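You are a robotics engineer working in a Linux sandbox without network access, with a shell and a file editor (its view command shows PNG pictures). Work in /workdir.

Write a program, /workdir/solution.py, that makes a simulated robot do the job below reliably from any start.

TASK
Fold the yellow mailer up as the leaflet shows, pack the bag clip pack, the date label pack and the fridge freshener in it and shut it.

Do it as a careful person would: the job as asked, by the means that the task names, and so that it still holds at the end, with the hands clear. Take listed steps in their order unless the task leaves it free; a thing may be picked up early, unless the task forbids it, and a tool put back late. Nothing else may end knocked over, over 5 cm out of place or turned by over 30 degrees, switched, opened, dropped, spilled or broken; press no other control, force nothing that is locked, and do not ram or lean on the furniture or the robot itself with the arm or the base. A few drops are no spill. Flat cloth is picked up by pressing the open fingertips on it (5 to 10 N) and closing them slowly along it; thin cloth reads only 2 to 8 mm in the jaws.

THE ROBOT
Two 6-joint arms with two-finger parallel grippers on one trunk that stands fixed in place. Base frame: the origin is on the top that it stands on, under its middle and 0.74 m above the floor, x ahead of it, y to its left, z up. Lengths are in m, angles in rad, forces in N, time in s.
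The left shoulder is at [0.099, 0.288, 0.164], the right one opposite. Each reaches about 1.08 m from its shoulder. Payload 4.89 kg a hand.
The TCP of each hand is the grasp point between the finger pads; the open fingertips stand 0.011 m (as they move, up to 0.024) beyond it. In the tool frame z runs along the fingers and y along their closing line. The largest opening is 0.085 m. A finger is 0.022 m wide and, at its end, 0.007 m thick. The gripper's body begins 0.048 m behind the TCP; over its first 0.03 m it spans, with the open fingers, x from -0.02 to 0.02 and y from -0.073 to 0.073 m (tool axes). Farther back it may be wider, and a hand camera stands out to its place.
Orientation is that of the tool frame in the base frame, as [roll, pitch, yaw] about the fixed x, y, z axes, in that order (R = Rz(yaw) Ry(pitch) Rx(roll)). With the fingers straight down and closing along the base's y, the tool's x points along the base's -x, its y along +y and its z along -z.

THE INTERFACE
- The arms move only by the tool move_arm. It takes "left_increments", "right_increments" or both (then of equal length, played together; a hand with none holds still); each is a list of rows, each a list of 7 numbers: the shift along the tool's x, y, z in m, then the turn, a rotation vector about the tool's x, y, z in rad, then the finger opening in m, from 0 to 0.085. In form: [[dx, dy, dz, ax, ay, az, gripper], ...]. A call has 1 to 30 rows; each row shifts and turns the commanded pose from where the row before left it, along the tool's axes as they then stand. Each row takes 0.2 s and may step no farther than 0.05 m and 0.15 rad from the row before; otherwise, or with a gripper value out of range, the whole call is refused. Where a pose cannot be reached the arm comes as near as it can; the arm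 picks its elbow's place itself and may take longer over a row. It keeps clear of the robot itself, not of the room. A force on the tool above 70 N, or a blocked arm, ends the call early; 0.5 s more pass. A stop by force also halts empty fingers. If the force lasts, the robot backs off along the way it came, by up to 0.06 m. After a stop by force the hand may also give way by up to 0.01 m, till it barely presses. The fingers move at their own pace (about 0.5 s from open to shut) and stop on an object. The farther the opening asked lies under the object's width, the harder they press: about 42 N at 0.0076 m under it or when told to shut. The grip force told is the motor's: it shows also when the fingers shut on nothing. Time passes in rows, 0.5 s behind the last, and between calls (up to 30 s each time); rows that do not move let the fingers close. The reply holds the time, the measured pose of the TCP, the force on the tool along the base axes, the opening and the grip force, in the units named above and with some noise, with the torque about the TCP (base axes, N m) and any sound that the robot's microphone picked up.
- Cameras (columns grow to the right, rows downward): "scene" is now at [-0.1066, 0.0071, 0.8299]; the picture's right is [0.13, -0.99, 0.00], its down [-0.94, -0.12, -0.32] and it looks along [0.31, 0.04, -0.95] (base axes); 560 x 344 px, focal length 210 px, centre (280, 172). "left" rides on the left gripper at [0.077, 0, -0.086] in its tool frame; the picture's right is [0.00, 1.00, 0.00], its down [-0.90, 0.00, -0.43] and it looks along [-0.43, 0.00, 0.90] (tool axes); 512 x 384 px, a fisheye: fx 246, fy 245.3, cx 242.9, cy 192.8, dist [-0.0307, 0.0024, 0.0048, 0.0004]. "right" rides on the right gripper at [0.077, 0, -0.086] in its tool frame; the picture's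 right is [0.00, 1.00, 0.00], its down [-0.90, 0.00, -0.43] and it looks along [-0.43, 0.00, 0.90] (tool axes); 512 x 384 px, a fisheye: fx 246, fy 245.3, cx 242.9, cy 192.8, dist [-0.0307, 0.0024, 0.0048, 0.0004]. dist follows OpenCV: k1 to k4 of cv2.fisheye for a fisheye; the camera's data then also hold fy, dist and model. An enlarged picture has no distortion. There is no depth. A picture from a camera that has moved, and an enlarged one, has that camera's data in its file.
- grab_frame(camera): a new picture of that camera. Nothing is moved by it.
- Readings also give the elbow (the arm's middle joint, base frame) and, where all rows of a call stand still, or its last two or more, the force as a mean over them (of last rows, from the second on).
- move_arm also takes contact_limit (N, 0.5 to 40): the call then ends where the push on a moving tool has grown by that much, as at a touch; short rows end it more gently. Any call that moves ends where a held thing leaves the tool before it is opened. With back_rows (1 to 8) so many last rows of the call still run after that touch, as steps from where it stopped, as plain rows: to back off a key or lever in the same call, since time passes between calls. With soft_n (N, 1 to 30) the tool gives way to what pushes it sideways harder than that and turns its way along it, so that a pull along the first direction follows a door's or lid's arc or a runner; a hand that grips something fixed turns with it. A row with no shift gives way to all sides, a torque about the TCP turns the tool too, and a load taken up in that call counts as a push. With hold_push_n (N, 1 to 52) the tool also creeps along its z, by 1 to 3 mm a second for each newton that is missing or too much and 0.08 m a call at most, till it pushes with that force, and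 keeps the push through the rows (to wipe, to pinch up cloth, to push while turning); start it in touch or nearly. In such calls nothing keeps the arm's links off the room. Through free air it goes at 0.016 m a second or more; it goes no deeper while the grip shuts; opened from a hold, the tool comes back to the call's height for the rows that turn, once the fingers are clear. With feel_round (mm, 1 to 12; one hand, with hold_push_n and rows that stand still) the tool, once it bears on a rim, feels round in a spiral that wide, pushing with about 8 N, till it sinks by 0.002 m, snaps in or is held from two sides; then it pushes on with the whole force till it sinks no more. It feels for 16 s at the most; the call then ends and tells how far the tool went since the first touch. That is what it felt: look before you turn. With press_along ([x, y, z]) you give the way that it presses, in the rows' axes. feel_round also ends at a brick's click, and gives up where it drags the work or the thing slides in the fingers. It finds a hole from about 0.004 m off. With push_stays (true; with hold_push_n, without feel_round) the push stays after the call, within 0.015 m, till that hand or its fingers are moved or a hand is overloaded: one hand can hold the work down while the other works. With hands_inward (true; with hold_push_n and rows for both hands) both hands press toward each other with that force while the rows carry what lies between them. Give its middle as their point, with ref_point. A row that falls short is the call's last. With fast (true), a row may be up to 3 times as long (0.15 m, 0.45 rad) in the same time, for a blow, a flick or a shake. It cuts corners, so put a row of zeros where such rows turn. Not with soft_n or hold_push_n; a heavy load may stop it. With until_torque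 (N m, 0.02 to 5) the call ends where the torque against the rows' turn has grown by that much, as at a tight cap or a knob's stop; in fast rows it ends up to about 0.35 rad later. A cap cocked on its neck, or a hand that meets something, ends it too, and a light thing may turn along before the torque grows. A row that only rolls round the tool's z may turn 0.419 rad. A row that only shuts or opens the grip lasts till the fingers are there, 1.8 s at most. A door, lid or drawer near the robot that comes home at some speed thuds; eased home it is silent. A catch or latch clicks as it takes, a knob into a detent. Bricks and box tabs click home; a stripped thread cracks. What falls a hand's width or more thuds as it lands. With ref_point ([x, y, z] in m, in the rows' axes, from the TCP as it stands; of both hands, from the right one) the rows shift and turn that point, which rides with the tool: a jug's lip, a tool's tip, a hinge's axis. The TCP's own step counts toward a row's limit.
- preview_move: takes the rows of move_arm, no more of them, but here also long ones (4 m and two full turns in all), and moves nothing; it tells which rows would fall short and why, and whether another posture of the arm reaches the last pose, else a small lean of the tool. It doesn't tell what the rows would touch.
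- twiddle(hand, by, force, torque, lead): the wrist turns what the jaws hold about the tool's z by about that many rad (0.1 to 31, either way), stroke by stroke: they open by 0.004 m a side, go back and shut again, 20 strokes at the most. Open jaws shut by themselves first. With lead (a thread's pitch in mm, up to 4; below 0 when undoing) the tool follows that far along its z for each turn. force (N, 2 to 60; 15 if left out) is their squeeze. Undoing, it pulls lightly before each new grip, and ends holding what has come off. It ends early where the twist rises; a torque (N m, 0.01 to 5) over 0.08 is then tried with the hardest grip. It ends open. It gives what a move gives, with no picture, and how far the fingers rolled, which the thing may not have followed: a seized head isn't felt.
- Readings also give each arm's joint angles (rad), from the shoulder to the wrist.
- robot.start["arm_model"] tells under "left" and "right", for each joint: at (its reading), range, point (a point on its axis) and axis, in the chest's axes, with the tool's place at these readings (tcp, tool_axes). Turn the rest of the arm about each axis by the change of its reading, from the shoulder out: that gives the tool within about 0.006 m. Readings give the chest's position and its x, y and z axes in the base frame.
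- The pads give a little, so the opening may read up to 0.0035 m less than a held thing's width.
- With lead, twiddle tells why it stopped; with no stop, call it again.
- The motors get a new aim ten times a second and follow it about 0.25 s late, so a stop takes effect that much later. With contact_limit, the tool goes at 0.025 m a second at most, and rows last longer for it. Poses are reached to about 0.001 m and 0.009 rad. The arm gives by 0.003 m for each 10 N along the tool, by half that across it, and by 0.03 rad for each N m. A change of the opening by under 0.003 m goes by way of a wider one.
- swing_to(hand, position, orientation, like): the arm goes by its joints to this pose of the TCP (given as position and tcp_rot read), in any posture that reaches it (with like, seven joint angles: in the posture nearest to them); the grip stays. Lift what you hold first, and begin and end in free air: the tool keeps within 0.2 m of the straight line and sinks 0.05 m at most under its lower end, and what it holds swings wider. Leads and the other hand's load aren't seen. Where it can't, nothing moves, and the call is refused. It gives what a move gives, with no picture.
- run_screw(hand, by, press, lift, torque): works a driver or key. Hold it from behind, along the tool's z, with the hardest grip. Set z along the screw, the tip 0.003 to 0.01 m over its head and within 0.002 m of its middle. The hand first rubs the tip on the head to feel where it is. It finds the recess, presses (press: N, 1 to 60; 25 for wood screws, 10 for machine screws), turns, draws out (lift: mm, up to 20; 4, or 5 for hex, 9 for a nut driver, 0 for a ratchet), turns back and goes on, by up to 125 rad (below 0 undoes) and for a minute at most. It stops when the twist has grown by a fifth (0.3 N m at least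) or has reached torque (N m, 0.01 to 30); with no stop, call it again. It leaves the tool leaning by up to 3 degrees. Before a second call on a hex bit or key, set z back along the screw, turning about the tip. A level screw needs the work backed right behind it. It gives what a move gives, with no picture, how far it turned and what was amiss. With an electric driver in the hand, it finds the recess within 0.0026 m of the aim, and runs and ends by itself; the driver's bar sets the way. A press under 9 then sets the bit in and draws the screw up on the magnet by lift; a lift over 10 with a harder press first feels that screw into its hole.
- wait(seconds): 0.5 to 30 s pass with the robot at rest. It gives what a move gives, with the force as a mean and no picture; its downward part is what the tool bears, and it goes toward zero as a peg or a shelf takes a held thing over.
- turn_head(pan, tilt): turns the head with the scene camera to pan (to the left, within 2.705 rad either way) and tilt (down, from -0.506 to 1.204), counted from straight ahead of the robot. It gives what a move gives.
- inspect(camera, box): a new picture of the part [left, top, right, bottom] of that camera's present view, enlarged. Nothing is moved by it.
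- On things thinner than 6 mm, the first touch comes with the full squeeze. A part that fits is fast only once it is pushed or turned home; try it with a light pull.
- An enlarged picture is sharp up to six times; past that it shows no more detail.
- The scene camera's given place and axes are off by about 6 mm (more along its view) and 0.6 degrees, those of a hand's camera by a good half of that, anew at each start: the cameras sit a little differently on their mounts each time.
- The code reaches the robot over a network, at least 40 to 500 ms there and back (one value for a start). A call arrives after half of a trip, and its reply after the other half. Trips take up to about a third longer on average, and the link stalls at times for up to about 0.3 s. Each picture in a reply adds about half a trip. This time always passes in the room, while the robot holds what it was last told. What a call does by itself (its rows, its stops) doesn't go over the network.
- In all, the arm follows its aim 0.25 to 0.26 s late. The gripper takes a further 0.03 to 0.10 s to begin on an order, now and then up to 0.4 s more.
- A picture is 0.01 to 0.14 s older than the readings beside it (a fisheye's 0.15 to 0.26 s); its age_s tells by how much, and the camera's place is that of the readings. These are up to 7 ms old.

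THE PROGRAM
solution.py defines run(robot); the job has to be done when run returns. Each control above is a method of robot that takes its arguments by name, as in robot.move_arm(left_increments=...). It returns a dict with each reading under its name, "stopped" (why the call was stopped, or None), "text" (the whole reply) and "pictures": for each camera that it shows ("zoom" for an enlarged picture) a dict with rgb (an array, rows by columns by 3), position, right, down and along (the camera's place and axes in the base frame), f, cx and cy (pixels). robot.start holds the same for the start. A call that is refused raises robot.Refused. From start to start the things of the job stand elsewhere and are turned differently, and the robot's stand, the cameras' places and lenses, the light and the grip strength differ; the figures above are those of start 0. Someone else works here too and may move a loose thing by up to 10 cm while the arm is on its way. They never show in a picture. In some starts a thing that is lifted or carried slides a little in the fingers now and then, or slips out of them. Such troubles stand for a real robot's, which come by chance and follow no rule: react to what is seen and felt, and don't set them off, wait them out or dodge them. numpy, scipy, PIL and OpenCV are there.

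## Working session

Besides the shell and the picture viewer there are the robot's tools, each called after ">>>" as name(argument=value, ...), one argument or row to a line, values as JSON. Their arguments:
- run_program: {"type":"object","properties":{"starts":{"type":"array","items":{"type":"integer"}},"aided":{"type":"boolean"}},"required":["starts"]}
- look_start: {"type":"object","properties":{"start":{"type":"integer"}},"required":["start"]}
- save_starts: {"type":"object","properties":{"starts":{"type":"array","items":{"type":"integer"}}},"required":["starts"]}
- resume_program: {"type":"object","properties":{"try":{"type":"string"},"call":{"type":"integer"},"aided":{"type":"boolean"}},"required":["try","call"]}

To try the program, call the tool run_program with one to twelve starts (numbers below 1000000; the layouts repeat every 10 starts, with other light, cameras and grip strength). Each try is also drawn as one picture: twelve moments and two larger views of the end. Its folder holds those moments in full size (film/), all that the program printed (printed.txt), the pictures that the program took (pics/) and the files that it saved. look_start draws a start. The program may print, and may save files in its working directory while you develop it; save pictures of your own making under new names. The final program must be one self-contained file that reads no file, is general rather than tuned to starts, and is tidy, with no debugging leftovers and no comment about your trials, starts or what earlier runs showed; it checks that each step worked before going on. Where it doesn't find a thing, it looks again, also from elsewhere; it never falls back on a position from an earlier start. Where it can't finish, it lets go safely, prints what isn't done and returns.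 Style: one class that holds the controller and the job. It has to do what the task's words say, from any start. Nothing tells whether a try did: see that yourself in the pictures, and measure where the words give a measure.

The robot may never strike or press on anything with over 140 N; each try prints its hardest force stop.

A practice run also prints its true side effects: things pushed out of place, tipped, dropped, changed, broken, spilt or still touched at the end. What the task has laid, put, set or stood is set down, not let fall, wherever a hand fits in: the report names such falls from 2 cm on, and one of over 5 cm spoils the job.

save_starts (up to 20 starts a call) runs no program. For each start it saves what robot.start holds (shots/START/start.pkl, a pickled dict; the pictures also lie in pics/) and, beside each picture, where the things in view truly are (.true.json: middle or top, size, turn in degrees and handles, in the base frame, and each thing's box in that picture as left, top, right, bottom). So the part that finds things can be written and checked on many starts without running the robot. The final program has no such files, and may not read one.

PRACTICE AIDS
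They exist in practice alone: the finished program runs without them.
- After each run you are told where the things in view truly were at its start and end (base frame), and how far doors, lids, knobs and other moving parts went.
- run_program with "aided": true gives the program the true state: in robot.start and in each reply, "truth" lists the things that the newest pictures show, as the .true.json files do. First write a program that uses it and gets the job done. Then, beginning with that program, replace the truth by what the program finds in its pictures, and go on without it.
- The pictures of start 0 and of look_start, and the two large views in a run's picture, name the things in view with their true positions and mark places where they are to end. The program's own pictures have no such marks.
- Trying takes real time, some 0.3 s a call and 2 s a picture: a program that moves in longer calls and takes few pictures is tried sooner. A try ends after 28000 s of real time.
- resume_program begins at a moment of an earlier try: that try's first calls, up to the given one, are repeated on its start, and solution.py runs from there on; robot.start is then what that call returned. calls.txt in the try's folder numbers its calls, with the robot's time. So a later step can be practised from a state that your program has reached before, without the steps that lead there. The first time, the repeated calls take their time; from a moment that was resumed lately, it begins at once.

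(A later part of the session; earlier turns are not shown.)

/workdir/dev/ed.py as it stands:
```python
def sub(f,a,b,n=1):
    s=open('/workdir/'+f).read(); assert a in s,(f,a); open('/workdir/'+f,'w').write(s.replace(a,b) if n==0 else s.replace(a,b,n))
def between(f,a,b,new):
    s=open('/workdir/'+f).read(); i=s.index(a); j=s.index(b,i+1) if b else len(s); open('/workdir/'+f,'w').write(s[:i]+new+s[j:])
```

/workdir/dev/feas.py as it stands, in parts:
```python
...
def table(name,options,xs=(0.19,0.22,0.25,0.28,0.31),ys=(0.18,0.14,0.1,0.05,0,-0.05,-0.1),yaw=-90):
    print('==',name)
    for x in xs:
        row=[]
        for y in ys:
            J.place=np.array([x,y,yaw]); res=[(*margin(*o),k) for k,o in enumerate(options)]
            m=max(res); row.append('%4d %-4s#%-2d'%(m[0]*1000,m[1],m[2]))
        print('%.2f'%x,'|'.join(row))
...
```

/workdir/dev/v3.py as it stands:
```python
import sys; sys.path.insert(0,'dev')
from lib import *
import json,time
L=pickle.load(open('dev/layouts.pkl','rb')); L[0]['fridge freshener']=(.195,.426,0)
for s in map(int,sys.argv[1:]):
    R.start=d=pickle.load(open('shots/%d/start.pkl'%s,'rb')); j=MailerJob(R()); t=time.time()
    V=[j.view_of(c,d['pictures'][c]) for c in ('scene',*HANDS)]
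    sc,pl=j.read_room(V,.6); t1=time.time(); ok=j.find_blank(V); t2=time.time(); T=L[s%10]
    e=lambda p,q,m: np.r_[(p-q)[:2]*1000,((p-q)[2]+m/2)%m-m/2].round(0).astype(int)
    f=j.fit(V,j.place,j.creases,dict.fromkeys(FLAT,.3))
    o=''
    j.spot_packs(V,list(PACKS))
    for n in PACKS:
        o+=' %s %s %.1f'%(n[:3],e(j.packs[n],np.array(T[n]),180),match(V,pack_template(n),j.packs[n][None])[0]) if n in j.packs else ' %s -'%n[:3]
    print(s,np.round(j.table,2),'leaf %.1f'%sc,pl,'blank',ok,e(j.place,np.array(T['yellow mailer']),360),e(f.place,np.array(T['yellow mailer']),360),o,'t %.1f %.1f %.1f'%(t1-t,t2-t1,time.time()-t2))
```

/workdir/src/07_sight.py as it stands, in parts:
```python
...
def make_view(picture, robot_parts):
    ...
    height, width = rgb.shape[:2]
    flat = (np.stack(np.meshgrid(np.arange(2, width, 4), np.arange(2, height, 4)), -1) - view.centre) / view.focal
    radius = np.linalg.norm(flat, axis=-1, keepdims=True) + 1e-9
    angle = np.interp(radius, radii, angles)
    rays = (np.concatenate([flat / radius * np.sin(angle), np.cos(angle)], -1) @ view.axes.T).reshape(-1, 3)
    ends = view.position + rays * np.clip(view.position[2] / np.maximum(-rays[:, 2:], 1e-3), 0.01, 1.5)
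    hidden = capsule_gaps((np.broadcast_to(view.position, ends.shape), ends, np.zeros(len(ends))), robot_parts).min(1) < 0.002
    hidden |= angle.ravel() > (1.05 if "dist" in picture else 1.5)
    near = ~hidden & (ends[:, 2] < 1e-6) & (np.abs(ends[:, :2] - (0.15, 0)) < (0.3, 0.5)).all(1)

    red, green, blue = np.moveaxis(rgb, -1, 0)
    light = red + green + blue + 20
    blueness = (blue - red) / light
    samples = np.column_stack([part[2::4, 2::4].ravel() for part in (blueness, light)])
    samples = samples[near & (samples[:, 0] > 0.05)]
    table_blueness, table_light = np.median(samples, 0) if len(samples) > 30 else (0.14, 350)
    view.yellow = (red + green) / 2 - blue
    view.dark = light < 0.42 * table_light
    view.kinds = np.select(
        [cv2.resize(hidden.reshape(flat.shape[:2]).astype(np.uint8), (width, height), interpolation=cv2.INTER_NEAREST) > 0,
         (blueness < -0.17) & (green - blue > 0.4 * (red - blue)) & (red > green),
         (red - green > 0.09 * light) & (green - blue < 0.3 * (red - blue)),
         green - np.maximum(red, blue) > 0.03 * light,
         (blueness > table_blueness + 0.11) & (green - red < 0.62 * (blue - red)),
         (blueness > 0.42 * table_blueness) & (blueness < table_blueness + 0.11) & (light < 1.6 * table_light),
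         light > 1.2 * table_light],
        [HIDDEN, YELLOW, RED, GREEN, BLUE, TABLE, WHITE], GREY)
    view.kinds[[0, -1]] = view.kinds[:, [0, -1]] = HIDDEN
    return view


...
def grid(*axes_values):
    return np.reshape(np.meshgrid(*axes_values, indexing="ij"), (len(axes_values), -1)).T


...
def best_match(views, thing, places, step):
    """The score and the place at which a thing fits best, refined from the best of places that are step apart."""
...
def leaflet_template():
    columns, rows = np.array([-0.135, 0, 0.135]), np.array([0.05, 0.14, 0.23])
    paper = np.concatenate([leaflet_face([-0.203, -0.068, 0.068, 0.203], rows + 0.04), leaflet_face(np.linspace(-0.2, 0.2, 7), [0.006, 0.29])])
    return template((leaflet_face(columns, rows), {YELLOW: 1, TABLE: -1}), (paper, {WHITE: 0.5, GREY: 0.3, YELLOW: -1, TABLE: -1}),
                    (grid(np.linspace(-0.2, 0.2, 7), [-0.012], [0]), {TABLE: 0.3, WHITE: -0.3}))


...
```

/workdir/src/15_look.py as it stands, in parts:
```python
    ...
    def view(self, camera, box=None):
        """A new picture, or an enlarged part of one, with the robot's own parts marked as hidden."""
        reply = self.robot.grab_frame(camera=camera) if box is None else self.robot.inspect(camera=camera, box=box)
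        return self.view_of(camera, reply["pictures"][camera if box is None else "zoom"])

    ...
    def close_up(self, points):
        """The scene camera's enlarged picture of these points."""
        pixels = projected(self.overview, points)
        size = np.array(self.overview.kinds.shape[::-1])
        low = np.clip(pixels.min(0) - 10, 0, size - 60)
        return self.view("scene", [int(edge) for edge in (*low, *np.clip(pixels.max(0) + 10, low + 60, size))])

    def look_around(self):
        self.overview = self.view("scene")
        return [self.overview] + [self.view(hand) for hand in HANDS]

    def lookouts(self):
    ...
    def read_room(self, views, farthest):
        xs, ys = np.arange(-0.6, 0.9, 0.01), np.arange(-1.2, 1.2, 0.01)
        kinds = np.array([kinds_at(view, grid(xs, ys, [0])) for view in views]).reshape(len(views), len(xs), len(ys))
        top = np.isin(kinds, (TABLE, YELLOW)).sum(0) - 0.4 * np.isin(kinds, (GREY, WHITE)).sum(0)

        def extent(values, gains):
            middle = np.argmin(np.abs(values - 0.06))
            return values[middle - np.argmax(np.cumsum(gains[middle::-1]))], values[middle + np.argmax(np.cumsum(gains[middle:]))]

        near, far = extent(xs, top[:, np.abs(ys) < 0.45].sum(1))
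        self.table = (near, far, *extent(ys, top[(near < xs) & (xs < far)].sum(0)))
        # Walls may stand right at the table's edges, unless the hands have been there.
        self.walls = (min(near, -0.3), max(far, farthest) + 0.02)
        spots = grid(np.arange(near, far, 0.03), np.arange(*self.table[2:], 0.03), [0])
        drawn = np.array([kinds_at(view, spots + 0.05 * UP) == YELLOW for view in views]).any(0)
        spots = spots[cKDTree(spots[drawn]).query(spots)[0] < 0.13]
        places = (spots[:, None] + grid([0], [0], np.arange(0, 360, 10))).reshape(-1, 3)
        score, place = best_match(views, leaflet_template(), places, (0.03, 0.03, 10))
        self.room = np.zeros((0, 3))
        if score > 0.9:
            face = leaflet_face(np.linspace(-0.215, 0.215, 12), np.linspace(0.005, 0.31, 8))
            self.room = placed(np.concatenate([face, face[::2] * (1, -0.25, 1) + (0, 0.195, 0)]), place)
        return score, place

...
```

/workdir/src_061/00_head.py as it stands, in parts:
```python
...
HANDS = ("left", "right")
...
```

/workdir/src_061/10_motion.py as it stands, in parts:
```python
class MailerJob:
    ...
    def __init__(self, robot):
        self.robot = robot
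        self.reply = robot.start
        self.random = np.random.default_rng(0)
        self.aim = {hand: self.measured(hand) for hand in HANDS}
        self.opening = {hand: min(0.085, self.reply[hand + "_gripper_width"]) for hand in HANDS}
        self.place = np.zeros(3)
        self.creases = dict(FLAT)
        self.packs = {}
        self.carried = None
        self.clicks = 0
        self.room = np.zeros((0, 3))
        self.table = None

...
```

View /workdir/pics/a.png

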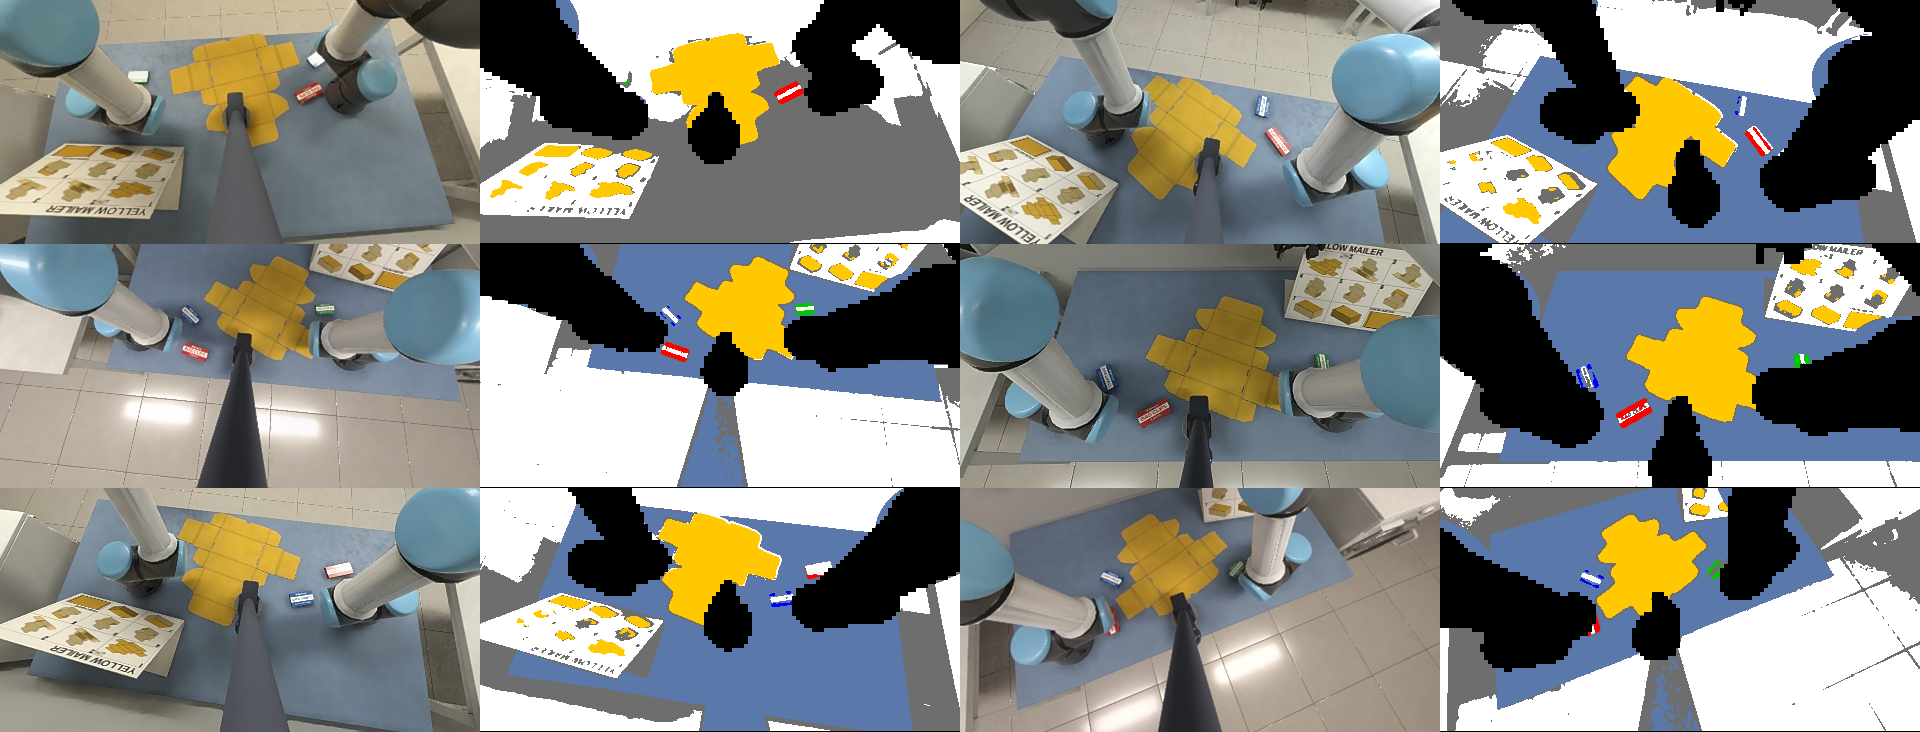

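```bash
cd /workdir && python3 - <<'E'
import sys; sys.path.insert(0,'dev')
from ed import *
f='src/07_sight.py'
sub(f,"(np.abs(ends[:, :2] - (0.15, 0)) < (0.3, 0.5)).all(1)","(np.abs(ends[:, :2] - (0.13, 0)) < (0.21, 0.5)).all(1)")
sub(f,"samples[:, 0] > 0.05)]","samples[:, 0] > 0)]")
sub(f,"(blueness > 0.42 * table_blueness) & (blueness < table_blueness + 0.11) & (light < 1.6 * table_light)","(blueness > min(0.42 * table_blueness, table_blueness - 0.075)) & (light < 1.7 * table_light)")
sub(f,"{YELLOW: 1, TABLE: -1}), (paper, {WHITE: 0.5, GREY: 0.3,","{YELLOW: 1.2, WHITE: -0.3, GREY: -0.2, TABLE: -1}), (paper, {WHITE: 0.4, GREY: 0.2,")
f='src/15_look.py'
sub(f,'''        score, place = best_match(views, leaflet_template(), places, (0.03, 0.03, 10))
''','''        behind = places[:, 0] - 0.1 * np.sin(np.radians(places[:, 2]))
        score, place = best_match(views, leaflet_template(), places[(near < behind) & (behind < far)], (0.03, 0.03, 10))
''')
sub(f,'''        return [self.overview] + [self.view(hand) for hand in HANDS]
''','''        tiles = [self.close_up(grid(self.table[:2], (y - 0.27, y + 0.27), [0])) for y in (-0.5, 0, 0.5)]
        return tiles + [self.view(hand) for hand in HANDS]
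''')
sub('src/10_motion.py',"self.table = None","self.table = (-0.2, 0.6, -0.8, 0.8)")
E
export OMP_NUM_THREADS=1; (python3 dev/v3.py 0 10 20 30 1 11 21 2 12 22 3 13 23 4 14 24 34 44 > /tmp/a.txt & python3 dev/v3.py 9 19 29 39 49 5 15 25 35 45 6 7 17 27 37 47 8 18 > /tmp/b.txt; wait); cat /tmp/a.txt /tmp/b.txt | sed 's/blank True//; s/ t [0-9. ]*$//'
```

```text
0 [-0.41  0.39 -0.63  0.72] leaf 1.5 [-0.061  0.441 80.7  ]  [ 0 -3  0] [ 5 -4  0]  dat - fri - bag [6 1 0] 1.2
10 [-0.32  0.39 -0.63  0.73] leaf 1.8 [-0.065  0.443 81.3  ]  [-5  3  0] [1 0 0]  dat [ 3 -1 -1] 1.2 fri - bag [-1  5  0] 1.3
20 [-0.29  0.39 -0.63  0.71] leaf 1.5 [-0.057  0.439 80.4  ]  [-6 -8  0] [5 3 0]  dat - fri - bag [4 5 2] 1.3
30 [-0.33  0.39 -0.64  0.71] leaf 1.3 [-0.06   0.445 81.4  ]  [-2 -8  0] [ 2 -2  0]  dat - fri - bag [0 2 1] 1.2
1 [-0.31  0.35 -0.58  0.78] leaf 1.2 [-0.081  0.506 77.6  ]  [-11  -4   1] [ 3 -8  1]  dat - fri - bag [ 6 -8  0] 1.7
11 [-0.38  0.35 -0.58  0.77] leaf 1.5 [-0.074  0.476 75.1  ]  [-4 -5  0] [ 5 -1  0]  dat - fri - bag [5 0 0] 1.6
21 [-0.31  0.34 -0.59  0.78] leaf 1.3 [-0.07   0.513 78.7  ]  [ 1 -1  0] [1 3 0]  dat - fri - bag [ 0  3 -1] 1.7
2 [-0.31  0.39 -0.63  0.73] leaf 1.7 [-0.07   0.422 80.   ]  [ -6 -19  -3] [ -1 -13   0]  dat [ -3 -10  -1] 1.3 fri [  0 -14   1] 1.5 bag [ 0 -7 -3] 2.1
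12 [-0.24  0.39 -0.64  0.74] leaf 1.6 [-0.069  0.458 81.02 ]  [6 1 1] [3 3 0]  dat [5 4 2] 1.2 fri [ 1  1 -1] 1.4 bag [4 7 0] 4.0
22 [-0.31  0.38 -0.64  0.72] leaf 1.8 [-0.077  0.429 80.7  ]  [-16 -21  -1] [-2 -5  0]  dat - fri [ -7 -12  -3] 1.5 bag [ 1 -3  1] 1.8
3 [-0.23  0.4  -0.62  0.73] leaf 1.7 [-0.058  0.425 83.4  ]  [-1  4  0] [8 0 0]  dat - fri - bag -
13 [-0.37  0.39 -0.64  0.72] leaf 1.4 [-0.047  0.44  86.9  ]  [-8 -6  0] [ 0 -2  0]  dat - fri - bag -
23 [-0.35  0.38 -0.63  0.73] leaf 0.9 [  0.29    0.291 117.238]  [-22 -14  -2] [ 0 -4  1]  dat - fri - bag -
4 [-0.27  0.39 -0.51  0.85] leaf 1.6 [-0.075  0.491 80.   ]  [-6 13  1] [4 5 0]  dat - fri [ 4  2 -1] 1.6 bag [7 6 2] 1.7
14 [-0.33  0.38 -0.52  0.82] leaf 1.3 [  0.302   0.232 106.9  ]  [-8  9  0] [-2  1  0]  dat - fri [-2  0  0] 1.9 bag [-5  2  1] 1.7
24 [-0.33  0.39 -0.53  0.82] leaf 1.7 [  0.291   0.254 106.2  ]  [-9  6  0] [0 1 0]  dat - fri [-1 -2  0] 1.8 bag [-2  3 -2] 1.7
34 [-0.33  0.39 -0.53  0.84] leaf 1.6 [-0.079  0.48  78.6  ]  [-9  2  1] [-2  2  0]  dat - fri - bag [-5  3  0] 1.7
44 [-0.31  0.39 -0.53  0.84] leaf 1.4 [-0.071  0.453 79.4  ]  [-9  1  1] [-1  0  1]  dat - fri [-1 -2 -4] 1.9 bag [ 0  2 -1] 1.8
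9 [-0.38  0.34 -0.67  0.68] leaf 1.9 [-0.061  0.399 82.8  ]  [-3 -1 -3] [-2  1  0]  dat - fri - bag [-2  4 -1] 1.6
19 [-0.26  0.34 -0.68  0.67] leaf 0.9 [  0.098  -0.153 361.104]  [-3  3  0] [ 4 -1 -1]  dat - fri - bag [ 1  3 -1] 1.7
29 [-0.4   0.34 -0.68  0.69] leaf 1.9 [-0.074  0.404 84.9  ]  [-6  8  1] [-1  1 -1]  dat - fri - bag [-3  5 -3] 1.5
39 [-0.39  0.34 -0.67  0.68] leaf 0.9 [  0.116  -0.077 290.   ]  [-8  8 -1] [-2  1  0]  dat - fri - bag [ 0  1 -4] 1.6
49 [-0.37  0.34 -0.68  0.66] leaf 0.9 [  0.123  -0.087 287.3  ]  [  2 -23  -3] [ 2 -1  0]  dat [ 3 -6  0] 1.1 fri - bag [ 1  3 -4] 1.7
5 [-0.09  0.63 -0.71  0.63] leaf 0.9 [  0.336  -0.427 263.2  ]  [-12  -1   2] [1 1 0]  dat - fri [ 1  4 -2] 1.3 bag -
15 [-0.08  0.64 -0.73  0.63] leaf 2.2 [  0.34   -0.412 261.55 ]  [ 6 -7  2] [1 0 0]  dat - fri - bag -
25 [-0.1   0.63 -0.74  0.62] leaf 1.7 [  0.327  -0.417 256.1  ]  [-8 -8  1] [ 2 -1 -1]  dat - fri - bag -
35 [-0.08  0.63 -0.72  0.63] leaf 1.6 [  0.336  -0.427 258.7  ]  [ 2 -4  1] [ 3 -1  0]  dat - fri - bag -
45 [-0.09  0.63 -0.73  0.62] leaf 2.1 [  0.33   -0.434 258.7  ]  [-2 -6  2] [1 1 0]  dat - fri - bag -
6 [-0.09  0.63 -0.82  0.53] leaf 2.1 [  0.375  -0.475 258.1  ]  [-7 -5  1] [-1 -1  0]  dat - fri [-3  0  3] 1.7 bag [ 1 -3 -2] 1.7
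7 [-0.13  0.58 -0.87  0.49] leaf 2.0 [  0.256  -0.58  254.4  ]  [-4  4 -1] [ 0  4 -1]  dat - fri [-1 10  1] 1.8 bag [1 2 3] 3.2
17 [-0.14  0.58 -0.87  0.49] leaf 1.6 [  0.254  -0.595 255.7  ]  [ 1 -5  1] [ 3 -1 -1]  dat - fri - bag [ 5 -4 -1] 3.4
27 [-0.12  0.59 -0.87  0.48] leaf 2.3 [  0.26  -0.6  256.3 ]  [ 0  3 -1] [ 4 -2  0]  dat - fri - bag [ 4 -5 -2] 1.5
37 [-0.13  0.58 -0.88  0.48] leaf 3.0 [  0.245  -0.59  255.8  ]  [-11   4   1] [-2  0  0]  dat - fri - bag [-3 -1 -2] 1.5
47 [-0.14  0.58 -0.87  0.48] leaf 0.7 [ -0.073  -0.222 279.4  ]  [-2  4  1] [ 4  3 -1]  dat - fri [1 7 2] 1.6 bag [ 6 -2  0] 1.6
8 [-0.09  0.64 -0.82  0.53] leaf 1.3 [  0.347  -0.548 261.3  ]  [-1 -2  0] [2 2 0]  dat - fri - bag [ 3  0 -1] 1.6
18 [-0.08  0.64 -0.74  0.53] leaf 2.3 [  0.357  -0.547 260.   ]  [-2 -1  0] [ 1 -2 -1]  dat - fri - bag [ 3 -3  0] 1.6
```

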